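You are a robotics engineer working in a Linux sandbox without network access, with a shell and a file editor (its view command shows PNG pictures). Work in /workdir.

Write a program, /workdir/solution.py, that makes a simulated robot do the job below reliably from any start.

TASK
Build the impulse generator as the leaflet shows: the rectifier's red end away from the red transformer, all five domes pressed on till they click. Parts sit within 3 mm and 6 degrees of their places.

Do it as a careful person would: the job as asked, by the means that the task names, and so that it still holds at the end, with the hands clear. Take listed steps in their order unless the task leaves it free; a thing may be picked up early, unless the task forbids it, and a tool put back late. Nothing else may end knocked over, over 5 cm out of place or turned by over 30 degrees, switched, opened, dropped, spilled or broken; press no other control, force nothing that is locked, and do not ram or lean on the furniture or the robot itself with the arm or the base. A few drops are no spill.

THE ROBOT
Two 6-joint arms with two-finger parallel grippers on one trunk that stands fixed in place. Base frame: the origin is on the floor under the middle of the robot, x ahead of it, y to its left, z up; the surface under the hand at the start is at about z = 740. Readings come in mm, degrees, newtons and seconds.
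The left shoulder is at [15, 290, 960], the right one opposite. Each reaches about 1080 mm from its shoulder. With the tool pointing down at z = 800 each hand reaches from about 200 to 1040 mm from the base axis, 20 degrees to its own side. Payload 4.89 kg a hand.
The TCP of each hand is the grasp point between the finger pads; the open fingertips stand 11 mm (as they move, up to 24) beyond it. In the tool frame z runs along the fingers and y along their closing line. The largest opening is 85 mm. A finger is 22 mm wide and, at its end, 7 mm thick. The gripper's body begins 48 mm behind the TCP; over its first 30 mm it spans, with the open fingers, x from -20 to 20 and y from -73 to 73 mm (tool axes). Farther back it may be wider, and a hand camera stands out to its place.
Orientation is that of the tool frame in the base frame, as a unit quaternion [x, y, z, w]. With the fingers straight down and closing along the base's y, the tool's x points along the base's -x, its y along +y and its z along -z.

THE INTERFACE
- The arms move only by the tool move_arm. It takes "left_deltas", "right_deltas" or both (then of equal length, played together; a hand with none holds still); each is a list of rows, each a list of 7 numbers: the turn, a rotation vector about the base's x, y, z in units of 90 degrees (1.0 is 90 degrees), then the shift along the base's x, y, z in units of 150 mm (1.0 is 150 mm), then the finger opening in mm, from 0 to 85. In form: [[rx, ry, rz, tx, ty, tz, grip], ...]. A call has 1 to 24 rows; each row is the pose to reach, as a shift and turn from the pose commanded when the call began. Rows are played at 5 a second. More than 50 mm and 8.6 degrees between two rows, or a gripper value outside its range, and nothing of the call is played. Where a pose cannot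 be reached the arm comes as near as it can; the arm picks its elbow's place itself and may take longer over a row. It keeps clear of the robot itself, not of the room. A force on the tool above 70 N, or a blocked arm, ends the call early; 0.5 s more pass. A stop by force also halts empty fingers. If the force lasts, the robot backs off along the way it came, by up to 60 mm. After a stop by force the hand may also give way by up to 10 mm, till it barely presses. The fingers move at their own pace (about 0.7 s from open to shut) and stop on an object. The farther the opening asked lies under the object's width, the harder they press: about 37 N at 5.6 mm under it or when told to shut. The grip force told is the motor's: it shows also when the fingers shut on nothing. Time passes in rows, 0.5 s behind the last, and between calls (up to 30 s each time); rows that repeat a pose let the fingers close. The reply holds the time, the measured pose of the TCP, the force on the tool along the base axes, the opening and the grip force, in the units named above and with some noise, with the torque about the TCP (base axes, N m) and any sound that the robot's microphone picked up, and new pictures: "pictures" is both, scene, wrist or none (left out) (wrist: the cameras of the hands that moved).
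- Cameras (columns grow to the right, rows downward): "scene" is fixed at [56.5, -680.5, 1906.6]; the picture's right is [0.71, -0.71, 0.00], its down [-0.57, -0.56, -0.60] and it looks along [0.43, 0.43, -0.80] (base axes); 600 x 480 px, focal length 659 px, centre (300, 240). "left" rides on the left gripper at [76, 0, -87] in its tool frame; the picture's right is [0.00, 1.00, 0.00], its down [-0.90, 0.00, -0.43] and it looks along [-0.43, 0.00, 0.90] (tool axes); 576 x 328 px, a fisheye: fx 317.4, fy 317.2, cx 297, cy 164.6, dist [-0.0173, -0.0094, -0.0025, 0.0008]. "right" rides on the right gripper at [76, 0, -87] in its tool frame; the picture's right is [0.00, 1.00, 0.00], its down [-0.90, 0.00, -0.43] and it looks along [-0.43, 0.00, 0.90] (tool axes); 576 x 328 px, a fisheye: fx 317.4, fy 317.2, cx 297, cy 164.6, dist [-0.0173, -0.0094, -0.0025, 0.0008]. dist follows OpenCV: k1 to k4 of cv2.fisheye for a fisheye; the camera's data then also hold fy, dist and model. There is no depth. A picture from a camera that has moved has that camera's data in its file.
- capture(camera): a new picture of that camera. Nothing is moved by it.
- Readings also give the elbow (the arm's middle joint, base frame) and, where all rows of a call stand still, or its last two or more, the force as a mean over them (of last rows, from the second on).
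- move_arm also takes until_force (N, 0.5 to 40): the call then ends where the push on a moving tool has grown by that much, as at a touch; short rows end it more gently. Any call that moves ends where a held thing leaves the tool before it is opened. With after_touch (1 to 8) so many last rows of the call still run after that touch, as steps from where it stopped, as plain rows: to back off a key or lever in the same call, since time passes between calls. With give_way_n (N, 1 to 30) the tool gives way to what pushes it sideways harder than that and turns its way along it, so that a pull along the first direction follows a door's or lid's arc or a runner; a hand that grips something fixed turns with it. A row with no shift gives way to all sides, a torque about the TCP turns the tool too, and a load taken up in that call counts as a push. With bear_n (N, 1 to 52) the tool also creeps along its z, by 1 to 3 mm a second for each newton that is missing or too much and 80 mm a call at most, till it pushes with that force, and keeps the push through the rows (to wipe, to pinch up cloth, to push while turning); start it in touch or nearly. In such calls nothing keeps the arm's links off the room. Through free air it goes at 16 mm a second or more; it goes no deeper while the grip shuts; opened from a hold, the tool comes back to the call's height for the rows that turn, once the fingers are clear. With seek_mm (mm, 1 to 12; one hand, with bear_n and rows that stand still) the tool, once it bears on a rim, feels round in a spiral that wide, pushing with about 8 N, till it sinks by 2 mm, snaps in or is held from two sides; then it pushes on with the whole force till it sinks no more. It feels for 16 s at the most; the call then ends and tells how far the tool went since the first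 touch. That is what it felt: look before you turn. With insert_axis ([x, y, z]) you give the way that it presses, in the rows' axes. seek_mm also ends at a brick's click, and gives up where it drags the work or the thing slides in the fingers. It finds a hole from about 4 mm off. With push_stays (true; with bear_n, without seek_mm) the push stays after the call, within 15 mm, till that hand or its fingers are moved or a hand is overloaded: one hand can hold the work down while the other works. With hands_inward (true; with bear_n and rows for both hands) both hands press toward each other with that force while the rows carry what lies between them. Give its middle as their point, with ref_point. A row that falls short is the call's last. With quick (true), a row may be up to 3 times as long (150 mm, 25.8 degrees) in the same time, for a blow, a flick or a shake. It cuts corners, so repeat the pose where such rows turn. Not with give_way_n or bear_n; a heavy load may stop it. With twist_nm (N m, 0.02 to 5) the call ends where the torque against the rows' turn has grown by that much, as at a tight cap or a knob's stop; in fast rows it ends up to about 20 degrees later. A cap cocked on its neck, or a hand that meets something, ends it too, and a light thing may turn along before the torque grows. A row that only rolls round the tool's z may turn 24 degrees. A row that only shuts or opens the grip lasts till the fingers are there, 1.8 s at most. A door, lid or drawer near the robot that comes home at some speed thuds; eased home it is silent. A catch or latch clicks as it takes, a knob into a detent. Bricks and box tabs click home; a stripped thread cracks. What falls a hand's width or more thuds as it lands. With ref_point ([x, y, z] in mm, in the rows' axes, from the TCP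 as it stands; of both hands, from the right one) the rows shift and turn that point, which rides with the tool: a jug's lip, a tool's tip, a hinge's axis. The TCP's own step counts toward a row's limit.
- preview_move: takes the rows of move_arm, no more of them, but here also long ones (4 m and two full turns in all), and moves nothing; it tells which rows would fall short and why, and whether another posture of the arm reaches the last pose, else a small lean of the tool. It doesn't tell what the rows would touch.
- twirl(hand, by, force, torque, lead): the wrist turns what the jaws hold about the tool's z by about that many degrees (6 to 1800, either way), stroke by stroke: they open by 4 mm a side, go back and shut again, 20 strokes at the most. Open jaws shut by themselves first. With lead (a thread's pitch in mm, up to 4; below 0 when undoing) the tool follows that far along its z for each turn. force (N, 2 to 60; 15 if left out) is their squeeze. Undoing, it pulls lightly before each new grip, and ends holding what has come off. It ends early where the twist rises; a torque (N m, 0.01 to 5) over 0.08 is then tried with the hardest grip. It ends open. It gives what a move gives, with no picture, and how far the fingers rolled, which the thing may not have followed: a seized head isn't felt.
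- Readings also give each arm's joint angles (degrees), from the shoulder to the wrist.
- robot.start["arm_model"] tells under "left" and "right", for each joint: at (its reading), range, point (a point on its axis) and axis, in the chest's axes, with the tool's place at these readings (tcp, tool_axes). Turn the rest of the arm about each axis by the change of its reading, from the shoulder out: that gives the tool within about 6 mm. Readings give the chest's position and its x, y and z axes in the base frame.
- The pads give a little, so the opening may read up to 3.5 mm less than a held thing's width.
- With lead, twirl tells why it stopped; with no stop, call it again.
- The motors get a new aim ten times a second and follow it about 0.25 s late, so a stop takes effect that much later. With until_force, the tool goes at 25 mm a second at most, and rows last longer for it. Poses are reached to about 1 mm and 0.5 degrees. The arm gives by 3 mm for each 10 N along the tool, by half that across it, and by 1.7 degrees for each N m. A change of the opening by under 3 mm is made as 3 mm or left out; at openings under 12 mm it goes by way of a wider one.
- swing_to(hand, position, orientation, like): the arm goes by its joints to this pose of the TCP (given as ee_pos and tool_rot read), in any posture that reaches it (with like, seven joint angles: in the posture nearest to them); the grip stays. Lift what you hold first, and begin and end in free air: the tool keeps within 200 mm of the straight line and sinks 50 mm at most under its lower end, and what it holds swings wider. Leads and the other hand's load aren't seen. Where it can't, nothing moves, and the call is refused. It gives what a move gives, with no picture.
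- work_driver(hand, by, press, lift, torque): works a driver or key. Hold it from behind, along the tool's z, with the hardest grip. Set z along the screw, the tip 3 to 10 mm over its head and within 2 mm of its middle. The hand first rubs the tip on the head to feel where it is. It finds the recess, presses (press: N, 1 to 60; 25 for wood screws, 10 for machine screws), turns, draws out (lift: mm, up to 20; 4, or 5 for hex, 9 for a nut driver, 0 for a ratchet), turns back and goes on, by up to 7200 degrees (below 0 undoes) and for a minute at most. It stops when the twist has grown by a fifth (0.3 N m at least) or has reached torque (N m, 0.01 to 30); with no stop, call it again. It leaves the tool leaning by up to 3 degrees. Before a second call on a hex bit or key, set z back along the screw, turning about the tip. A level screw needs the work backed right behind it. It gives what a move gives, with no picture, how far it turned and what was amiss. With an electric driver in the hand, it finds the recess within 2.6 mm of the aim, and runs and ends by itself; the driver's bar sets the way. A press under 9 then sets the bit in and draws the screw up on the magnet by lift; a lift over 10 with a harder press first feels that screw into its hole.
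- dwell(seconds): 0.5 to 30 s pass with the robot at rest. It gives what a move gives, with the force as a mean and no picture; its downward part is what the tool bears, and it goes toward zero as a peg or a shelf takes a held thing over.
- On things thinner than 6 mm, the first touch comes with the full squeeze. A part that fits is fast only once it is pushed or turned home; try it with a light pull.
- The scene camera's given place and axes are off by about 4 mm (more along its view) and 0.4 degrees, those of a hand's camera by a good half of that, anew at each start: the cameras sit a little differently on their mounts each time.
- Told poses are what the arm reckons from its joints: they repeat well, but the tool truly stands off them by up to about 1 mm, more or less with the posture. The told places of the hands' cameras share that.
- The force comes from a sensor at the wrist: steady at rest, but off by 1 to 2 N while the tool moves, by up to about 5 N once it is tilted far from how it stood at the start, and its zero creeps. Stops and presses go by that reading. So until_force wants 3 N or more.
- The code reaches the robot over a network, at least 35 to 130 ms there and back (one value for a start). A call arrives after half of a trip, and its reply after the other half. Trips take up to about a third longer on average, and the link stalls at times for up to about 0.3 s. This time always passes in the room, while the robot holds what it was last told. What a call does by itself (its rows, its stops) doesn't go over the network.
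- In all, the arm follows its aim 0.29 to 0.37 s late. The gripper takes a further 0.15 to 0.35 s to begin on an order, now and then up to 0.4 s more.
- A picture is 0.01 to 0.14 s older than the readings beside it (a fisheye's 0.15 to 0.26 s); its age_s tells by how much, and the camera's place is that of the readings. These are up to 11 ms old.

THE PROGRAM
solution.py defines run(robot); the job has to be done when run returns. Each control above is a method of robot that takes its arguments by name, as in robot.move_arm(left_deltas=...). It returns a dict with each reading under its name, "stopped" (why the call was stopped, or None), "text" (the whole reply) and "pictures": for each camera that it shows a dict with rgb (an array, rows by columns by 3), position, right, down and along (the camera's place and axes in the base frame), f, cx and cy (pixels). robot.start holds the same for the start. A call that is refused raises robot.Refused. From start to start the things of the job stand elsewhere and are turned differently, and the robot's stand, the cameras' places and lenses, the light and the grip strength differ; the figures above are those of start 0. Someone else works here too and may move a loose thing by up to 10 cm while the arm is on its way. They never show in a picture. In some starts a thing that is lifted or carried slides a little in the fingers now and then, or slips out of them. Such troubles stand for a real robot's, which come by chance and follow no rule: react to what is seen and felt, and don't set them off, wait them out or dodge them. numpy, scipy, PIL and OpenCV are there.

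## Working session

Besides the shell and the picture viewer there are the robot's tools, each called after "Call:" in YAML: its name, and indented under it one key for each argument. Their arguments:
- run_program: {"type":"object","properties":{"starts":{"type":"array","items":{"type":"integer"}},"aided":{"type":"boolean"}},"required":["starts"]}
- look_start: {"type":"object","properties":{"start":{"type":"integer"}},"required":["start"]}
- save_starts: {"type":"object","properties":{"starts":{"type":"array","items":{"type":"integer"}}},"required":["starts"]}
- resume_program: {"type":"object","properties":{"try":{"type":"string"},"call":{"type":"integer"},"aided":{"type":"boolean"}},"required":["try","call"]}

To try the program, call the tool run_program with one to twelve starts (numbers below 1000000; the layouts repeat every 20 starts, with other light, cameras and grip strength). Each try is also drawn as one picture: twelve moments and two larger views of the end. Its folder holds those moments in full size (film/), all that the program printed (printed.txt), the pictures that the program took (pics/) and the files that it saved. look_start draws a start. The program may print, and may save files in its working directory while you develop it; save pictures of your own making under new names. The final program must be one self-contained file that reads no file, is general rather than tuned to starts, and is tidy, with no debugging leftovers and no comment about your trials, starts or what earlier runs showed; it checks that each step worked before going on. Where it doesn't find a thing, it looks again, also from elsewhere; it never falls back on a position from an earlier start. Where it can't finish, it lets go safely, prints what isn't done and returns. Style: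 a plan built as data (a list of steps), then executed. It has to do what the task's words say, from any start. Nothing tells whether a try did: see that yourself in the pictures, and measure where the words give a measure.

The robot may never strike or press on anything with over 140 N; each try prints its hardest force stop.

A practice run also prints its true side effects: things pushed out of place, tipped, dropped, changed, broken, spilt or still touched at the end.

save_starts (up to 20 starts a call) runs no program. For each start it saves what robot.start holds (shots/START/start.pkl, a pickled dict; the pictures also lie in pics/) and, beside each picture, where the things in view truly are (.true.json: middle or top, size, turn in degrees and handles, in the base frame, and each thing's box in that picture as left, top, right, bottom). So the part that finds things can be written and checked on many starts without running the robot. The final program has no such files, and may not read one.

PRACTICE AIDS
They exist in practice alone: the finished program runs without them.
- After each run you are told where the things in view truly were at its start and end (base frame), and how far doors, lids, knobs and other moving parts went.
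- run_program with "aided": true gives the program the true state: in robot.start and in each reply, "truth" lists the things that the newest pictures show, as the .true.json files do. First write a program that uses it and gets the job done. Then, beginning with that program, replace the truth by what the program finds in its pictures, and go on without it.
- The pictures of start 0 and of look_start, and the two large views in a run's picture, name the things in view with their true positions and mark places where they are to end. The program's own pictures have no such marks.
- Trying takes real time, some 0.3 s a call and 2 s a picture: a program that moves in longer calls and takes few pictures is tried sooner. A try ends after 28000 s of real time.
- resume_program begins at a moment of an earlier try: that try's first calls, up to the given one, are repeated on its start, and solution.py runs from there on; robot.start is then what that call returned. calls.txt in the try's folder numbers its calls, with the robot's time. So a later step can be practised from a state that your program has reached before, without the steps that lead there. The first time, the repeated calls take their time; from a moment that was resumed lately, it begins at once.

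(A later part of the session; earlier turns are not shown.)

```bash
cd /workdir && wc -l src/*.py dev/*.py && cat src/00_base.py src/10_picture.py src/20_shapes.py
```

```text
   125 src/00_base.py
   109 src/10_picture.py
   292 src/20_shapes.py
   122 src/30_fit.py
   203 src/40_find.py
   121 src/50_hand.py
   159 src/60_plan.py
    85 src/70_bench.py
   394 src/80_job.py
    15 dev/c1.py
    32 dev/cam.py
    34 dev/collect.py
    34 dev/common.py
    11 dev/e1.py
    38 dev/e2.py
    40 dev/e3.py
    16 dev/m1.py
    46 dev/m2.py
    46 dev/m3.py
    36 dev/m4.py
    49 dev/meas.py
     9 dev/mont.py
  1610 dev/sol.py
    10 dev/t_find.py
    37 dev/t_plan.py
    10 dev/t_plate.py
    18 dev/t_spark.py
    30 dev/t_stats.py
     4 dev/v1.py
     6 dev/v2.py
    11 dev/v3.py
    11 dev/v4.py
    12 dev/v5.py
    17 dev/v6.py
     8 dev/v7.py
    10 dev/v8.py
    42 dev/xlib.py
  3852 total
"""Build the impulse generator: columns, cups, sticks and domes, in the leaflet's order.

Lengths are in mm, angles in degrees, forces in N. A pose is a 4 x 4 matrix.
"""
import itertools
import math
from collections import Counter
from dataclasses import dataclass
from functools import cached_property

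import cv2
import numpy as np
from scipy.spatial import cKDTree
from scipy.spatial.transform import Rotation

# ------------------------------------------------------------------ geometry

X, Y, Z = np.eye(3)


def shift(vector):
    pose = np.eye(4)
    pose[:3, 3] = vector
    return pose


def turn(vector):
    """The pose turned by this rotation vector."""
    pose = np.eye(4)
    pose[:3, :3] = cv2.Rodrigues(np.radians(np.asarray(vector, float)))[0]
    return pose


def rotation_vector(pose):
    return Rotation.from_matrix(pose[:3, :3]).as_rotvec(degrees=True)


def nudge(six):
    """The pose for three shifts and three turns."""
    return shift(six[:3]) @ turn(six[3:6])


def inverse(pose):
    return np.linalg.inv(pose)


def angle_between(first, second):
    return length(rotation_vector(first @ inverse(second)))


def apply(pose, points):
    return np.asarray(points) @ pose[:3, :3].T + pose[:3, 3]


def place_of(pose):
    return pose[:3, 3]


def at_height(pose, height):
    return shift(Z * (height - pose[2, 3])) @ pose


def heading(vector):
    return math.degrees(math.atan2(vector[1], vector[0]))


def length(vectors):
    return np.linalg.norm(vectors, axis=-1)


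def unit(vectors):
    return vectors / (length(vectors)[..., None] + 1e-12)


def wrap(angle, period=360):
    return (angle + period / 2) % period - period / 2


def swing(start, end):
    """The rotation vector of the least turn from one unit vector to another."""
    axis = np.cross(start, end)
    return unit(axis) * math.degrees(math.atan2(length(axis), start @ end))


def tool_pose(place, yaw=0.0, lean=0.0, roll=0.0):
    """Fingers down, turned by yaw; lean swings them away from the camera, roll sideways."""
    return shift(place) @ turn(Z * yaw) @ turn(Y * (180 - lean)) @ turn(X * roll)


def yaw_and_swing(tool):
    """Splits a tool's orientation into a yaw and a swing away from straight down."""
    off = swing(-Z, tool[:3, 2])
    return heading(-(turn(-off) @ tool)[:3, 0]), off


def between(start, end, share):
    """A tool pose on the way between two; the yaw never goes round the back."""
    (yaw0, off0), (yaw1, off1) = yaw_and_swing(start), yaw_and_swing(end)
    place = place_of(start) + share * (place_of(end) - place_of(start))
    off = off0 + share * (off1 - off0)
    return shift(place) @ turn(off) @ tool_pose((0, 0, 0), yaw0 + share * (yaw1 - yaw0))


def fingertip(opening):
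    """How far the fingertips stand beyond the TCP."""
    return float(np.interp(opening, (18, 30, 42, 60, 85), (24, 23.3, 22.1, 18.8, 10.6)))


def finger_boxes(opening, closed=None):
    """The fingers and their links as boxes (low corner, high corner) in the tool frame.

    With closed, the boxes hold all that the fingers sweep between the two openings.
    """
    closed = opening if closed is None else closed
    inner, outer, tip = closed / 2, opening / 2, fingertip(closed)
    one_side = [((-11, inner, tip - 32), (11, outer + 7.5, tip)),
                ((-14, inner, tip - 44), (14, outer + 18, tip - 32)),
                ((-20, inner, tip - 62), (20, outer + 32, tip - 44)),
                ((-20, 0, -95), (20, max(62, outer + 32), tip - 62))]
    boxes = np.array(one_side, float)
    mirrored = boxes.copy()
    mirrored[:, :, 1] = -boxes[:, ::-1, 1]
    return np.concatenate([boxes, mirrored])



# ------------------------------------------------------------------ pictures

TABLE_TINT = np.exp([-0.40, 0.0, -0.18])    # the table's red, green and blue in white light
PAINTS = {                                  # ranges of hue, saturation and value
    'table': ((125, 175), (0.19, 0.55), (12, 300)),
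    'grey': ((0, 360), (-1, 0.17), (45, 300)),
    'black': ((0, 360), (-1, 0.2), (-9, 105)),
    'yellow': ((35, 64), (0.45, 2), (45, 300)),
    'brass': ((30, 62), (0.19, 0.68), (45, 300)),
    'pale brass': ((22, 64), (0.12, 0.6), (60, 300)),
    'glass': ((0, 360), (-1, 0.24), (55, 300)),
    'blue': ((195, 240), (0.35, 2), (25, 300)),
    'red': ((-20, 9), (0.4, 2), (35, 300)),
    'brown': ((-25, 20), (0.13, 0.75), (15, 190)),
    'orange': ((10, 27), (0.45, 2), (60, 300)),
    'green': ((120, 143), (0.38, 2), (35, 300)),
    'wood': ((20, 42), (0.33, 0.75), (35, 300)),
}


class Camera:
    """What is learnt about a hand's camera: its mount's error and its colour cast."""

    def __init__(self):
        self.mount = np.zeros(6)
        self.gains = np.ones(3, np.float32)

    def balance(self, pictures):
        pixels = np.concatenate([p.smooth[::3, ::3].reshape(-1, 3) for p in pictures]) + 4
        tint = pixels / pixels[:, 1:2]
        table = ((tint[:, 0] > 0.55) & (tint[:, 0] < 0.83) & (tint[:, 2] > 0.68)
                 & (tint[:, 2] < 0.95) & (pixels[:, 1] > 40) & (pixels[:, 1] < 170))
        if table.any():
            self.gains = (TABLE_TINT / np.median(tint[table], axis=0)).astype(np.float32)


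class Picture:
    """A fisheye picture from a hand, with the tool's pose and opening at that time."""

    def __init__(self, data, camera, tool, opening):
        self.data, self.camera, self.tool, self.opening = data, camera, tool, opening
        self.paints = {}
        self.smooth = cv2.GaussianBlur(data['rgb'].astype(np.float32), (0, 0), 0.7)
        left, _, right = np.linalg.svd(np.array([data['right'], data['down'], data['along']]).T)
        self.told = shift(data['position'])
        self.told[:3, :3] = left @ right

    @property
    def pose(self):
        return self.told @ nudge(self.camera.mount)

    def project(self, points):
        data = self.data
        x, y, z = np.moveaxis(apply(inverse(self.pose), points), -1, 0)
        radius = np.hypot(x, y) + 1e-9
        angle = np.arctan2(radius, z)
        scale = angle * np.polyval([*data['dist'][::-1], 1], angle * angle) / radius
        return np.stack([data['cx'] + data['f'] * scale * x,
                         data['cy'] + data['fy'] * scale * y], -1)

    def shows(self, points, pixels=None):
        """Which points lie inside the picture and not behind the fingers."""
        pixels = self.project(points) if pixels is None else pixels
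        inside = ((pixels > 4) & (pixels < np.array(self.smooth.shape[1::-1]) - 5)).all(-1)
        to_tool = inverse(self.tool)
        eye = apply(to_tool, place_of(self.pose))
        rays = apply(to_tool, points[inside]) - eye + 1e-9
        free = np.ones(len(rays), bool)
        for low, high in finger_boxes(self.opening):
            first, second = (low - 0.7 - eye) / rays, (high + 0.7 - eye) / rays
            enter, leave = np.minimum(first, second).max(1), np.maximum(first, second).min(1)
            free &= (enter > leave) | (enter > 1)
        inside[inside] = free
        return inside

    def colours(self, pixels):
        return sample(self.smooth, pixels) * self.camera.gains

    @cached_property
    def grain(self):
        """At each pixel, the edge's direction (its angle doubled), whatever its contrast."""
        dx, dy = (cv2.Sobel(self.smooth, -1, k, 1 - k, scale=1 / 8) for k in (1, 0))
        xx, xy, yy = (dx * dx).sum(2), (dx * dy).sum(2), (dy * dy).sum(2)
        return np.dstack([xx - yy, 2 * xy]) / (xx + yy + 6.0 ** 2)[..., None]

    def paint(self, name):
        """For each pixel, how well it fits this paint (0 to 255)."""
        if name not in self.paints:
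            hue, saturation, value = cv2.split(self.hsv)
            (hue_from, hue_to), (pale, deep), (dark, bright) = PAINTS[name]
            middle, half = (hue_from + hue_to) / 2, (hue_to - hue_from) / 2
            inside = [(half - np.abs(wrap(hue - middle))) / 6 if half < 180 else 1 + 0 * hue,
                      (saturation - pale) / 0.07, (deep - saturation) / 0.07,
                      (value - dark) / 16, (bright - value) / 16]
            self.paints[name] = (255 * np.clip(np.min(inside, axis=0) + 0.5, 0, 1)).astype(np.uint8)
        return self.paints[name]

    @cached_property
    def hsv(self):
        return cv2.cvtColor(self.smooth * self.camera.gains + 4, cv2.COLOR_RGB2HSV)


def sample(image, pixels):
    """The image's values at these places, between its pixels too."""
    grid = pixels.reshape(-1, pixels.shape[-2], 2).astype(np.float32)
    values = cv2.remap(image, grid, None, cv2.INTER_LINEAR, borderMode=cv2.BORDER_REPLICATE)
    return values.reshape(pixels.shape[:-1] + image.shape[2:])

# ------------------------------------------------------------------ the kit

def ring(radius, height, spacing=1.6):
    """Points on a circle about the z axis, each with its direction, as rows of six."""
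    count = 4 * math.ceil(math.pi * radius / spacing / 2)
    angles = (np.arange(count) + 0.5) * 2 * math.pi / count
    cos, sin = np.cos(angles), np.sin(angles)
    return np.column_stack([radius * cos, radius * sin, height + 0 * cos, -sin, cos, 0 * cos])


def line(start, end, spacing=1.6, margin=0.0):
    start, end = np.array(start, float), np.array(end, float)
    way, span = unit(end - start), length(end - start) - 2 * margin
    count = math.ceil(span / spacing)
    steps = margin + (np.arange(count) + 0.5) * span / count
    return np.column_stack([start + steps[:, None] * way, np.tile(way, (count, 1))])


def frame_of(half_x, half_y, height, spacing):
    corners = [(half_x * a, half_y * b, height) for a, b in ((1, 1), (-1, 1), (-1, -1), (1, -1))]
    return np.vstack([line(corners[k - 1], corners[k], spacing, 4) for k in range(4)])


def block(low, high, spacing):
    """Points that fill a box, its faces included."""
    steps = [np.linspace(a, b, math.ceil((b - a) / spacing) + 1) for a, b in zip(low, high)]
    return np.array(list(itertools.product(*steps)))


def moved(curve, pose):
    return np.column_stack([apply(pose, curve[:, :3]), curve[:, 3:] @ pose[:3, :3].T])


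def fourfold(*curves):
    return np.vstack([moved(curve, turn(Z * 90 * k)) for curve in curves for k in range(4)])


def arc(radius, middle, half_height, angles, paint):
    return [(radius * math.cos(math.radians(a)), middle + half_height * math.sin(math.radians(a)),
             paint) for a in angles]


class Shape:
    """A turned part. Its outline runs from the foot's middle to the top's as (r, z, paint).

    It may have a square stud (half width, foot, top), four slots (half width, floor, rim,
    inner radius) and another shape that shows through it.
    """

    def __init__(self, outline, creases, square=None, slots=None, inside=None):
        self.outline = np.array([point[:2] for point in outline], float)
        self.square, self.slots, self.inside = square, slots, inside
        self.radius = self.outline[:, 0].max()
        self.foot, self.top = self.outline[:, 1].min(), self.outline[:, 1].max()
        curves = [np.zeros((0, 6))] + [ring(*crease) for crease in creases]
        if square:
            half, foot, self.top = square
            curves.append(fourfold(line((half, -half, self.top), (half, half, self.top), 0.6, 0.7),
                                   line((half, -half, foot), (half, half, foot), 0.6, 0.7),
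                                   line((half, half, foot), (half, half, self.top), 0.6, 0.7)))
        if slots:
            half, floor, rim, inner = slots
            near, far = (math.sqrt(r * r - half * half) for r in (inner, self.radius))
            curves = [curve[~self.in_slot(curve[:, :3], 0.5)] for curve in curves]
            for side in (-half, half):
                curves.append(fourfold(line((near, side, rim), (far, side, rim), 0.4, 0.5),
                                       line((near, side, floor), (near, side, rim), 1.2, 1),
                                       line((far, side, floor), (far, side, rim), 1.2, 1)))
        self.creases = np.vstack(curves)
        self.middle = Z * (self.foot + self.top) / 2
        section = np.zeros((int(4 * (self.top - self.foot)) + 9, int(4 * self.radius) + 9), np.uint8)
        cv2.fillPoly(section, [np.rint(4 * (self.outline - (0, self.foot - 1))).astype(int)], 1)
        self.section = cv2.erode(section, np.ones((5, 5), np.uint8))
        pieces = [(line((*start[:2], 0), (*end[:2], 0)), end[2])
                  for start, end in zip(outline, outline[1:])]
        self.rims = np.vstack([piece[:, [0, 1, 4, 3]] * (1, 1, 1, -1) for piece, _ in pieces])
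        self.rim_paints = [paint for piece, paint in pieces for _ in piece]
        self.paints = sorted({*self.rim_paints, *(inside.paints if inside else ())} - {''})

    def in_slot(self, points, margin=0.0):
        half, floor, _, inner = self.slots
        across = np.abs(points[..., :2])
        return ((across.min(-1) < half + margin) & (across.max(-1) > inner / 2)
                & (points[..., 2] > floor - margin))

    def contains(self, points):
        rows = np.clip(np.rint(4 * (points[..., 2] - self.foot + 1)), 0, len(self.section) - 1)
        columns = np.minimum(np.rint(4 * length(points[..., :2])), self.section.shape[1] - 1)
        solid = self.section[rows.astype(int), columns.astype(int)] > 0
        if self.slots:
            solid &= ~self.in_slot(points, 0.4)
        if self.square:
            half, foot, top = self.square
            solid |= ((np.abs(points[..., :2]).max(-1) < half - 0.3)
                      & (points[..., 2] > foot - 1) & (points[..., 2] < top - 0.3))
        return solid

    def unhidden(self, points, eye):
        """Which of the shape's own points the eye sees."""
        steps = np.geomspace(1, 90, 36)[:, None, None]
        return ~self.contains(points + steps * unit(eye - points)).any(0)

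    def hides(self, points, eye):
        """Which points lie behind the cylinder round the shape."""
        rays = eye - points + 1e-6
        ends = (np.array([[self.foot], [self.outline[:, 1].max()]]) - points[:, 2]) / rays[:, 2]
        enter, leave = np.maximum(ends.min(0), 0), np.minimum(ends.max(0), 1)
        share = np.clip(-(points * rays)[:, :2].sum(1) / length(rays[:, :2]) ** 2, enter, leave)
        return (enter < leave) & (length((points + share[:, None] * rays)[:, :2]) < self.radius + 1)

    def edges(self, eye):
        """The creases and the contour as seen from the eye, all in the part's own frame."""
        r, z, out, up = self.rims[self.rims[:, 2] > 0.1].T
        cos = (r - up * (eye[2] - z) / out) / (length(eye[:2]) + 1e-6)
        r, z, out, up, cos = (v[np.abs(cos) < 1] for v in (r, z, out, up, cos))
        curves = [self.creases]
        for sign in (-1, 1):
            angle = math.atan2(eye[1], eye[0]) + sign * np.arccos(cos)
            points = np.column_stack([r * np.cos(angle), r * np.sin(angle), z])
            normals = np.column_stack([out * np.cos(angle), out * np.sin(angle), up])
            contour = np.column_stack([points, unit(np.cross(normals, eye - points))])
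            curves.append(contour[~self.in_slot(points)] if self.slots else contour)
        curves = np.vstack(curves)
        curves = curves[self.unhidden(curves[:, :3], eye)]
        return np.vstack([curves, self.inside.edges(eye)]) if self.inside else curves

    @cached_property
    def skin(self):
        """Points on the surface, their normals and their paints."""
        points, normals, paints = [], [], []
        for (r, z, out, up), paint in zip(self.rims[::2], self.rim_paints[::2]):
            around = ring(max(r, 0.1), z, 3.5)[:, :3]
            if self.slots:
                around = around[~self.in_slot(around)]
            points.append(around)
            normals.append(out * unit(around * (1, 1, 0)) + up * Z)
            paints += [paint] * len(around)
        return np.vstack(points), np.vstack(normals), np.array(paints)

    @cached_property
    def hull(self):
        return np.vstack([self.skin[0], self.creases[::2, :3]])

    def patches(self, eye):
        """The painted surface points that face the eye, and their paints."""
        points, normals, paints = self.skin
        facing = ((normals * unit(eye - points)).sum(1) > 0.45) & (paints != '')
        facing[facing] = self.unhidden(points[facing], eye)
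        both = [(points[facing], paints[facing])] + ([self.inside.patches(eye)] if self.inside else [])
        return tuple(np.concatenate(lists) for lists in zip(*both))


class DomeShape(Shape):
    """A smooth cap on a short cylinder: its contour is that of an ellipsoid."""

    def __init__(self, radius=21, skirt=9, top=24):
        self.axes, self.centre = np.array([radius, radius, top - skirt], float), skirt * Z
        super().__init__([(0, 0, ''), (radius, 0, 'grey'), (radius, skirt, '')]
                         + arc(radius, skirt, top - skirt, (15, 30), '')
                         + arc(radius, skirt, top - skirt, (45, 60, 75, 90), 'grey'), [(radius, 0)])

    def edges(self, eye):
        toward = (eye - self.centre) / self.axes
        near = 1 / length(toward)
        contour = moved(ring(math.sqrt(1 - near * near), near, 0.06), turn(swing(Z, unit(toward))))
        contour = contour * np.tile(self.axes, 2) + np.r_[self.centre, 0, 0, 0]
        contour[:, 3:] = unit(contour[:, 3:])
        rest = super().edges(eye)
        return np.vstack([contour[contour[:, 2] > self.centre[2]],
                          rest[rest[:, 2] < self.centre[2]]])


class Board:
    """A flat-sided thing: a rim that shows on the sides away from the eye, marks and a hull."""

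    def __init__(self, rim, marks, hull):
        self.rim, self.marks, self.hull = rim, np.vstack([np.zeros((0, 6)), *marks]), hull

    def edges(self, eye):
        outward = np.cross(self.rim[:, 3:], Z)
        return np.vstack([self.marks, self.rim[((eye - self.rim[:, :3]) * outward).sum(1) < 0]])

    def hides(self, points, eye):
        return np.zeros(len(points), bool)


def column_shape(paint, radius):
    outline = [(0, 0, ''), (20, 0, 'grey'), (20, 18, ''), (radius, 18, ''), (radius, 76, paint),
               (17, 76, ''), (17.1, 84, ''), (0, 84, 'grey')]
    return Shape(outline, [(20, 0), (20.2, 18), (17, 76), (17.1, 84)], square=(4.9, 84, 94))


def stick_shape(*bands, inside=None):
    """A stick along z; the bands give the paint up to each height of its barrel."""
    ball = arc(4.5, 41.5, 4.5, range(-55, 91, 18), 'grey')
    tail = [(r, -z, paint) for r, z, paint in ball[::-1]]
    barrel = [(9, z, paint) for z, paint in bands]
    outline = tail + [(2.6, -27.7, ''), (9, -27.7, '')] + barrel + [(2.6, 27.7, '')] + ball
    return Shape(outline, [(9, -27.7)] + [(9, z) for z, _ in bands], inside=inside)


# The plate's frame lies in the middle of its top face.
PLATE_HALF, PLATE_THICK = (95, 150), 14
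POSTS = {'red': (50, 105), 'brown': (50, 0), 'blue': (50, -105),
         'white': (-55, -105), 'yellow': (-55, 0)}
TRACKS = [('red', 'brown'), ('brown', 'blue'), ('blue', 'white'), ('white', 'yellow')]


def post(colour, height=0.0):
    return np.array([*POSTS[colour], height], float)


def plate_shape():
    marks = [moved(ring(33, 0.3, 2.5), shift(post(colour))) for colour in list(POSTS)[1:]]
    for first, second in TRACKS:
        side = 4.5 * np.cross(Z, unit(post(second) - post(first)))
        marks += [line(post(first, 0.2) + sign * side, post(second, 0.2) + sign * side, 2.5, 36)
                  for sign in (-1, 1)]
    x, y = PLATE_HALF
    return Board(frame_of(x, y, 0, 6), marks, block((-x, -y, 0), (x, y, 0), 4))


def rack_shape():
    rails = [block((-95, side - 3.5, 12), (95, side + 3.5, 28), 4) for side in (-35, 35)]
    return Board(frame_of(95, 55, 8, 4), [], np.vstack([block((-95, -55, 8), (95, 55, 8), 4), *rails]))


def leaflet_shape(half=210, run=143, rise=265):
    """A tent; its frame lies in the middle of the front foot. The hull has a margin."""
    corners = [(0, -half, 0), (0, half, 0), (run, half, rise), (run, -half, rise)]
    shares = np.linspace(0, 1, 34)
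    face = [block((run * s - 10, -half - 30, rise * s), (run * s - 10, half + 30, rise * s), 9)
            for s in shares]
    sides = [block((run * s, y, rise * s), (run * (2 - s), y, rise * s), 9)
             for s in shares for y in (-half - 30, half + 30)]
    return Board(np.zeros((0, 6)), [line(corners[k - 1], corners[k], 5, 4) for k in range(4)],
                 np.vstack(face + sides))


SPARK_BALLS = Shape([point for middle in (-8, 8)
                     for point in arc(5, middle, 5, range(-90, 91, 30), 'pale brass')], [])
SHAPES = {
    'plate': plate_shape(),
    'rack': rack_shape(),
    'leaflet': leaflet_shape(),
    'socket': Shape([(0, 0, ''), (24, 0, ''), (24, 6, ''), (0, 6, 'grey')],
                    [(33, 0.3), (24, 6)], square=(6.7, 6, 20.5)),
    'transformer': Shape([(0, 0, ''), (32, 0, ''), (32, 4, ''), (30, 4, ''), (30, 42, 'red'),
                          (25, 48, 'red'), (15, 48, 'red'), (15, 82, ''), (17, 82, ''),
                          (17.1, 90, ''), (0, 90, 'grey')],
                         [(17, 82), (17.1, 90)], square=(4.9, 90, 100)),
    'support insulator': column_shape('brown', 18),
    'blue capacitor': column_shape('blue', 18),
    'tail resistor': column_shape('grey', 13),
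    'yellow capacitor': column_shape('yellow', 18),
    'connecting cup': Shape([(0, 0, ''), (21, 0, 'grey'), (21.1, 26, ''), (17.8, 26, 'grey'),
                             (17.8, 13, ''), (2.9, 13, 'grey'), (2.9, 32.5, 'brass'),
                             (1.8, 34, 'brass'), (0, 34, 'brass')],
                            [(21.2, 26), (17.8, 26)], slots=(4.6, 13, 26, 17.8)),
    'rectifier stick': stick_shape((-21, 'grey'), (10, 'black'), (27.7, 'red')),
    'green resistor': stick_shape((-21, 'grey'), (21, 'green'), (27.7, 'grey')),
    'spark gap tube': stick_shape((-21, 'grey'), (21, 'glass'), (27.7, 'grey'), inside=SPARK_BALLS),
    'orange resistor': stick_shape((-21, 'grey'), (21, 'orange'), (27.7, 'grey')),
    'corona dome': DomeShape(),
}
COLUMNS = ('yellow capacitor', 'blue capacitor', 'support insulator', 'tail resistor')
STICKS = ('rectifier stick', 'green resistor', 'orange resistor', 'spark gap tube')
CUP, DOME = 'connecting cup', 'corona dome'


@dataclass(eq=False)
class Thing:
    name: str
    pose: np.ndarray

    @property
    def shape(self):
        return SHAPES[self.name]

    @property
    def middle(self):
        return apply(self.pose, self.shape.middle)

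    @property
    def hull(self):
        return apply(self.pose, self.shape.hull)

    def hides(self, points, eye):
        to_own = inverse(self.pose)
        return self.shape.hides(apply(to_own, points), apply(to_own, eye))
```

```bash
cd /workdir && cat src/30_fit.py src/40_find.py
```

```text
# ------------------------------------------------------------------ fitting a shape to pictures

def grid(reach, step, axes=(X, Y)):
    steps = np.arange(-reach, reach + step / 2, step)
    return np.array(list(itertools.product(steps, repeat=len(axes)))) @ np.array(axes)


def outline_in(picture, curves, pose):
    """The curves' pixels and their normals in the picture."""
    pixels = picture.project(apply(pose, curves[:, :3]))
    along = unit(picture.project(apply(pose, curves[:, :3] + 0.1 * curves[:, 3:])) - pixels)
    return pixels, along[:, ::-1] * (-1, 1)


def find_edges(picture, pixels, normals, reach):
    """Seeks an edge across each point; gives where it lies and how much to trust it."""
    steps = np.arange(-reach - 1, reach + 1.01, 0.25)
    colours = picture.colours(pixels[:, None] + steps[:, None] * normals[:, None])
    slope, steps = length(colours[:, 4:] - colours[:, :-4]), steps[3:-3]
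    before, here, after = slope[:, :-2], slope[:, 1:-1], slope[:, 2:]
    merit = (here >= before) * (here > after) * here * np.exp(-0.5 * (steps / reach) ** 2)
    rows, peak = np.arange(len(pixels)), merit.argmax(1)
    before, here, after = before[rows, peak], here[rows, peak], after[rows, peak]
    offset = steps[peak] + 0.125 * (before - after) / np.minimum(before - 2 * here + after, -1e-6)
    trust = (merit[rows, peak] > 0) * here ** 2 / (here ** 2 + 10.0 ** 2)
    return pixels + np.clip(offset, -reach - 1, reach + 1)[:, None] * normals, trust


class Match:
    """Compares a shape with pictures, in which other things may hide it."""

    def __init__(self, shape, pictures, others=()):
        self.shape, self.pictures, self.others = shape, pictures, others

    def seen(self, picture, points):
        shown = picture.shows(points)
        for other in self.others:
            shown &= ~other.hides(points, place_of(picture.pose))
        return shown

    def curves(self, pose):
        """Each picture that shows some of the shape's edges, with these in the shape's frame."""
        for picture in self.pictures:
            curves = self.shape.edges(apply(inverse(pose), place_of(picture.pose)))
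            curves = curves[self.seen(picture, apply(pose, curves[:, :3]))]
            if len(curves):
                yield picture, curves

    def edge_scores(self, pose, offsets=np.zeros((1, 3))):
        """For each shift of the pose, how well the pictures' edges follow the shape's (-1 to 1)."""
        total, count = np.zeros(len(offsets)), 0
        for picture, curves in self.curves(pose):
            x, y = outline_in(picture, curves, pose)[1].T
            pixels = picture.project(apply(pose, curves[:, :3]) + offsets[:, None])
            grain = sample(picture.grain, pixels)
            total += grain[..., 0] @ (x * x - y * y) + grain[..., 1] @ (2 * x * y)
            count += len(curves)
        return total / max(count, 40)

    def paint_score(self, pose):
        """How well the shape's paints are borne out (0 to 1); one that isn't seen counts little."""
        values = {paint: [0.2] * 3 for paint in self.shape.paints}
        for picture in self.pictures:
            points, paints = self.shape.patches(apply(inverse(pose), place_of(picture.pose)))
            points = apply(pose, points)
            shown = self.seen(picture, points)
            for paint in set(paints[shown]):
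                pixels = picture.project(points[shown & (paints == paint)])
                values[paint].extend(sample(picture.paint(paint), pixels) / 255)
        shares = [np.mean(found) for found in values.values()]
        return (min(shares) + np.mean(shares)) / 2

    def likeness(self, pose):
        return math.sqrt(max(self.edge_scores(pose)[0], 0) * self.paint_score(pose))

    def search(self, poses, offsets):
        """The best of these poses, each tried with all the shifts."""
        scores = np.array([self.edge_scores(pose, offsets) for pose in poses])
        which, offset = np.unravel_index(scores.argmax(), scores.shape)
        return shift(offsets[offset]) @ poses[which]

    def refine(self, pose, give, frame=None, reaches=(3, 2, 1.5, 1.5), cameras=()):
        """Draws the shape's edges onto those of the pictures.

        give holds how far the pose may be off: three shifts and three turns in the frame's axes
        (the shape's own by default). The mounts of the given cameras are corrected along with it.
        """
        frame = pose if frame is None else frame
        give = np.r_[give, np.tile((2, 2, 2, 0.3, 0.3, 0.3), len(cameras))]
        values = np.concatenate([np.zeros(6), *(camera.mount for camera in cameras)])
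        free, rest = np.flatnonzero(give), inverse(frame) @ pose

        def posed(trial):
            for camera, mount in zip(cameras, trial[6:].reshape(-1, 6)):
                camera.mount = mount
            return frame @ nudge(trial) @ rest

        def misses(trial, pairs):
            now = posed(trial)
            return np.concatenate([((picture.project(apply(now, points)) - found) * normals).sum(1)
                                   for picture, points, normals, found, _ in pairs])

        for reach in reaches:
            now, pairs = posed(values), []
            for picture, curves in self.curves(now):
                pixels, normals = outline_in(picture, curves, now)
                pairs.append((picture, curves[:, :3], normals,
                              *find_edges(picture, pixels, normals, reach)))
            if not pairs:
                break
            trust, miss = np.concatenate([pair[4] for pair in pairs]), misses(values, pairs)
            slopes = np.column_stack([misses(values + 0.01 * np.eye(len(values))[k], pairs) - miss
                                      for k in free]) / 0.01
            step, stiffness = np.zeros(len(free)), give[free] ** -2.0
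            for width in np.geomspace(reach, max(reach / 4, 0.45), 6):
                weights = trust / (1 + ((miss + slopes @ step) / width) ** 2)
                step = -np.linalg.solve(slopes.T @ (weights[:, None] * slopes) + np.diag(stiffness),
                                        slopes.T @ (weights * miss) + stiffness * values[free])
            values[free] += step
        return posed(values)


# ------------------------------------------------------------------ finding things

CELL = 3.0
AREA = np.array([[240.0, -700.0], [1110.0, 630.0]])     # where things may stand
TABLE = 740.0
LYING = turn(Y * 90)                                    # lays a shape's z along x


class Overview:
    """Several pictures laid onto level planes and averaged, paint by paint."""

    def __init__(self, pictures):
        self.pictures, self.layers, self.maps = pictures, {}, {}
        steps = [np.arange(low, high, CELL) for low, high in AREA.T]
        self.places = np.stack(np.meshgrid(*steps, [TABLE], indexing='ij'), -1)[:, :, 0]

    def layer(self, height):
        """For each picture: the cells that it shows at this height, their pixels and weights."""
        if height not in self.layers:
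            points, self.layers[height] = self.places.reshape(-1, 3) + Z * height, []
            for picture in self.pictures:
                steep = unit(place_of(picture.pose) - points)[:, 2]
                cells = np.flatnonzero(steep > 0.68)
                pixels = picture.project(points[cells])
                shown = picture.shows(points[cells], pixels)
                columns, rows = np.rint(pixels[shown]).astype(np.int16).T
                self.layers[height].append((cells[shown], rows, columns, steep[cells[shown]] ** 2))
        return self.layers[height]

    def map(self, paint, height):
        if (paint, height) not in self.maps:
            total, weight = np.zeros((2, self.places.size // 3), np.float32)
            for picture, (cells, rows, columns, weights) in zip(self.pictures, self.layer(height)):
                total[cells] += picture.paint(paint)[rows, columns] * weights / 255
                weight[cells] += weights
            self.maps[paint, height] = (total / (weight + 1e-3)).reshape(self.places.shape[:2])
        return self.maps[paint, height]

    def mean(self, paint, height, spots, yaw=0.0):
        """For each cell, the paint's share at these spots around it."""
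        cells = np.rint(apply(turn(Z * yaw), spots)[:, :2] / CELL).astype(int)
        reach = np.abs(cells).max()
        kernel = np.zeros((2 * reach + 1,) * 2, np.float32)
        np.add.at(kernel, tuple((cells + reach).T), 1 / len(cells))
        return cv2.filter2D(self.map(paint, height), -1, kernel, borderType=cv2.BORDER_CONSTANT)

    def within(self, pose, low, high):
        """Which cells lie in a rectangle of this pose's frame."""
        local = apply(inverse(pose), self.places)[..., :2]
        return ((local > low) & (local < high)).all(-1)

    def peaks(self, scorer, yaws, count=1, allowed=True):
        """The best places and yaws by the scorer, as poses on the table with their scores."""
        scores = np.array([scorer(yaw) for yaw in yaws])
        best, found = np.where(allowed, scores.max(0), -np.inf), []
        for _ in range(count):
            cell = np.unravel_index(best.argmax(), best.shape)
            yaw = yaws[scores[(slice(None), *cell)].argmax()]
            found.append((shift(self.places[cell]) @ turn(Z * yaw), best[cell]))
            best[length(self.places - self.places[cell]) < 22] = -np.inf
        return found

    def best_views(self, place, count=6):
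        shown = [picture for picture in self.pictures if picture.shows(place[None])[0]
                 and unit(place_of(picture.pose) - place)[2] > 0.62]
        return sorted(shown, key=lambda picture: length(place_of(picture.pose) - place))[:count]


def patch(half_x, half_y, x=0.0, y=0.0, step=CELL):
    return block((x - half_x, y - half_y, 0), (x + half_x, y + half_y, 0), step)


def circle(radius, colour):
    return ring(radius, 0, CELL)[:, :3] + post(colour)


def find_plate(view):
    def scorer(yaw):
        rings = sum(view.mean(colour, 16, circle(28.5, colour), yaw)
                    for colour in ('yellow', 'blue', 'brown'))
        return (rings + view.mean('grey', 16, patch(90, 144, step=9), yaw)
                + view.mean('red', 16, circle(20, 'red'), yaw)) / 5

    pose, score = view.peaks(scorer, np.arange(-180, 180, 4))[0]
    if score > 0.4:
        pose = Match(SHAPES['plate'], view.pictures).refine(
            shift(Z * PLATE_THICK) @ pose, (5, 5, 0, 0, 0, 3), reaches=(6, 4, 3))
        return Thing('plate', pose)


def find_table(view, plate):
    """The corners of the green top round the plate."""
    green = cv2.erode((view.map('table', 0) > 0.7).astype(np.uint8), np.ones((3, 3), np.uint8))
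    patches = cv2.connectedComponents(green, connectivity=4)[1]
    around = patches[view.within(plate.pose, (-150, -200), (150, 200))]
    places = view.places[patches == np.bincount(around, around > 0).argmax(), :2]
    return np.array([places.min(0), places.max(0)])


def find_rack(view):
    def scorer(yaw):
        return (view.mean('wood', 8, patch(92, 52, step=6), yaw)
                - view.mean('wood', 8, frame_of(101, 61, 0, 6)[:, :3], yaw))

    pose, score = view.peaks(scorer, np.arange(-90, 90, 4))[0]
    if score > 0.35:
        match = Match(SHAPES['rack'], view.best_views(place_of(pose)))
        return Thing('rack', match.refine(pose, (5, 5, 0, 0, 0, 3), reaches=(5, 3, 2)))


def find_leaflet(view):
    ends = np.vstack([patch(0, 9, 8, y) for y in (-228, 228)])

    def scorer(yaw):
        face = sum(view.mean('table', height, patch(0, 204, height * 143 / 265), yaw)
                   for height in (16, 88))
        return (view.mean('table', 8, patch(3, 204, -10), yaw) - face
                + view.mean('table', 16, ends, yaw) / 2
                + view.mean('grey', 88, patch(0, 204, 88 * 143 / 265), yaw) / 2)

    pose, score = view.peaks(scorer, np.arange(-45, 46, 2))[0]
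    if score > 0.9:
        match = Match(SHAPES['leaflet'], view.pictures)
        return Thing('leaflet', match.refine(pose, (5, 5, 0, 0, 0, 2), reaches=(8, 5, 3)))


def likely_places(view, shape, rest, count, allowed):
    """Where the overview has the paints that the shape shows when it rests so."""
    points, paints = shape.patches(apply(inverse(rest), Z * 5000))
    groups = {paint: apply(rest, points[paints == paint]) for paint in set(paints)}
    points, _, paints = shape.skin
    for paint in set(paints) - set(groups) - {'', 'grey'}:
        groups[paint] = apply(rest, points[paints == paint] * (0.4, 0.4, 1))
    around = patch(66, 66)
    gaps = cKDTree(apply(rest, shape.hull) * (1, 1, 0)).query(around)[0]
    halo = around[(gaps > 6) & (gaps < 10)]

    def contrast(paint, spots, yaw):
        height = 8 * round(spots[:, 2].mean() / 8)
        return view.mean(paint, height, spots, yaw) - 0.7 * view.mean(paint, height, halo, yaw)

    yaws = [0] if abs(rest[2, 2]) > 0.9 else np.arange(0, 360, 15)
    peaks = view.peaks(lambda yaw: sum(contrast(*group, yaw) for group in groups.items()),
                       yaws, count, allowed)
    return [pose @ rest for pose, score in peaks if score > 0.25]


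def fit_resting(name, pose, match, reach):
    """The pose of a part that rests within about this reach of the given pose."""
    if name in STICKS:
        middle = shift(place_of(pose))
        trials = [middle @ turn(Z * yaw) @ inverse(middle) @ pose for yaw in (-6, 0, 6)]
        pose = match.search(trials, grid(reach, 1.5))
        return match.refine(pose, (3, 3, 3, 0, 6, 5), pose @ inverse(LYING), (4, 3, 2, 1.5))
    pose = match.refine(match.search([pose], grid(reach, 1.5)), (3, 3, 0, 0, 0, 0), reaches=(3, 2))
    if name != DOME:
        pose = match.search([pose @ turn(Z * yaw) for yaw in range(-45, 45, 5)], grid(0.5, 0.5))
    return match.refine(pose, (2, 2, 0, 0, 0, 5 * (name != DOME)), reaches=(2, 1.5, 1.5))


def overlap(first, second):
    """Whether two parts would have to stand in each other."""
    return any(a.shape.contains(apply(inverse(a.pose), b.hull)).mean() > 0.06
               for a, b in ((first, second), (second, first)))


def find_parts(view, wanted, bench):
    """The loose parts that the overview shows, and the places that call for a closer look.

    The plainer a part looks, the later it is sought, so that it isn't taken for another.
    """
    found, doubts = [], []
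    free = view.within(np.eye(4), bench.table[0] - 25, bench.table[1] + 25)
    free &= ~view.within(bench.leaflet.pose, (-10, -215), (290, 215))
    raised = view.within(bench.plate.pose, (-115, -170), (115, 170))
    low = ~view.within(bench.plate.pose, (-105, -160), (105, 160))
    if bench.rack:
        raised |= view.within(bench.rack.pose, (-105, -65), (105, 65))
    for name in (*COLUMNS, CUP, *STICKS, DOME):
        shape, count, trials = SHAPES[name], wanted[name], []
        rests = [(np.eye(4), low)]
        if name in STICKS:
            rests = [(shift(Z * 10) @ LYING, low), (shift(Z * 23) @ LYING, raised)]
        for rest, cells in rests if count else ():
            for pose in likely_places(view, shape, rest, count + (6 if shape.inside else 3),
                                      cells & free):
                match = Match(shape, view.best_views(apply(pose, shape.middle)), bench.built + found)
                if match.paint_score(pose) > 0.2:
                    pose = fit_resting(name, pose, match, 3)
                    trials.append((match.likeness(pose), Thing(name, pose)))
        sure = True
        for likeness, thing in sorted(trials, key=lambda trial: -trial[0]):
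            if any(overlap(thing, other) for other in found + bench.built):
                continue
            if count and likeness > 0.33:
                found.append(thing)
                free &= length((view.places - thing.middle)[..., :2]) > shape.radius + 8
                count, sure = count - 1, likeness > 0.45
            if (count and likeness <= 0.33 or not sure) and likeness > 0.22:
                doubts.append((likeness, thing.middle))
    return found, [place for _, place in sorted(doubts, key=lambda doubt: -doubt[0])]
```

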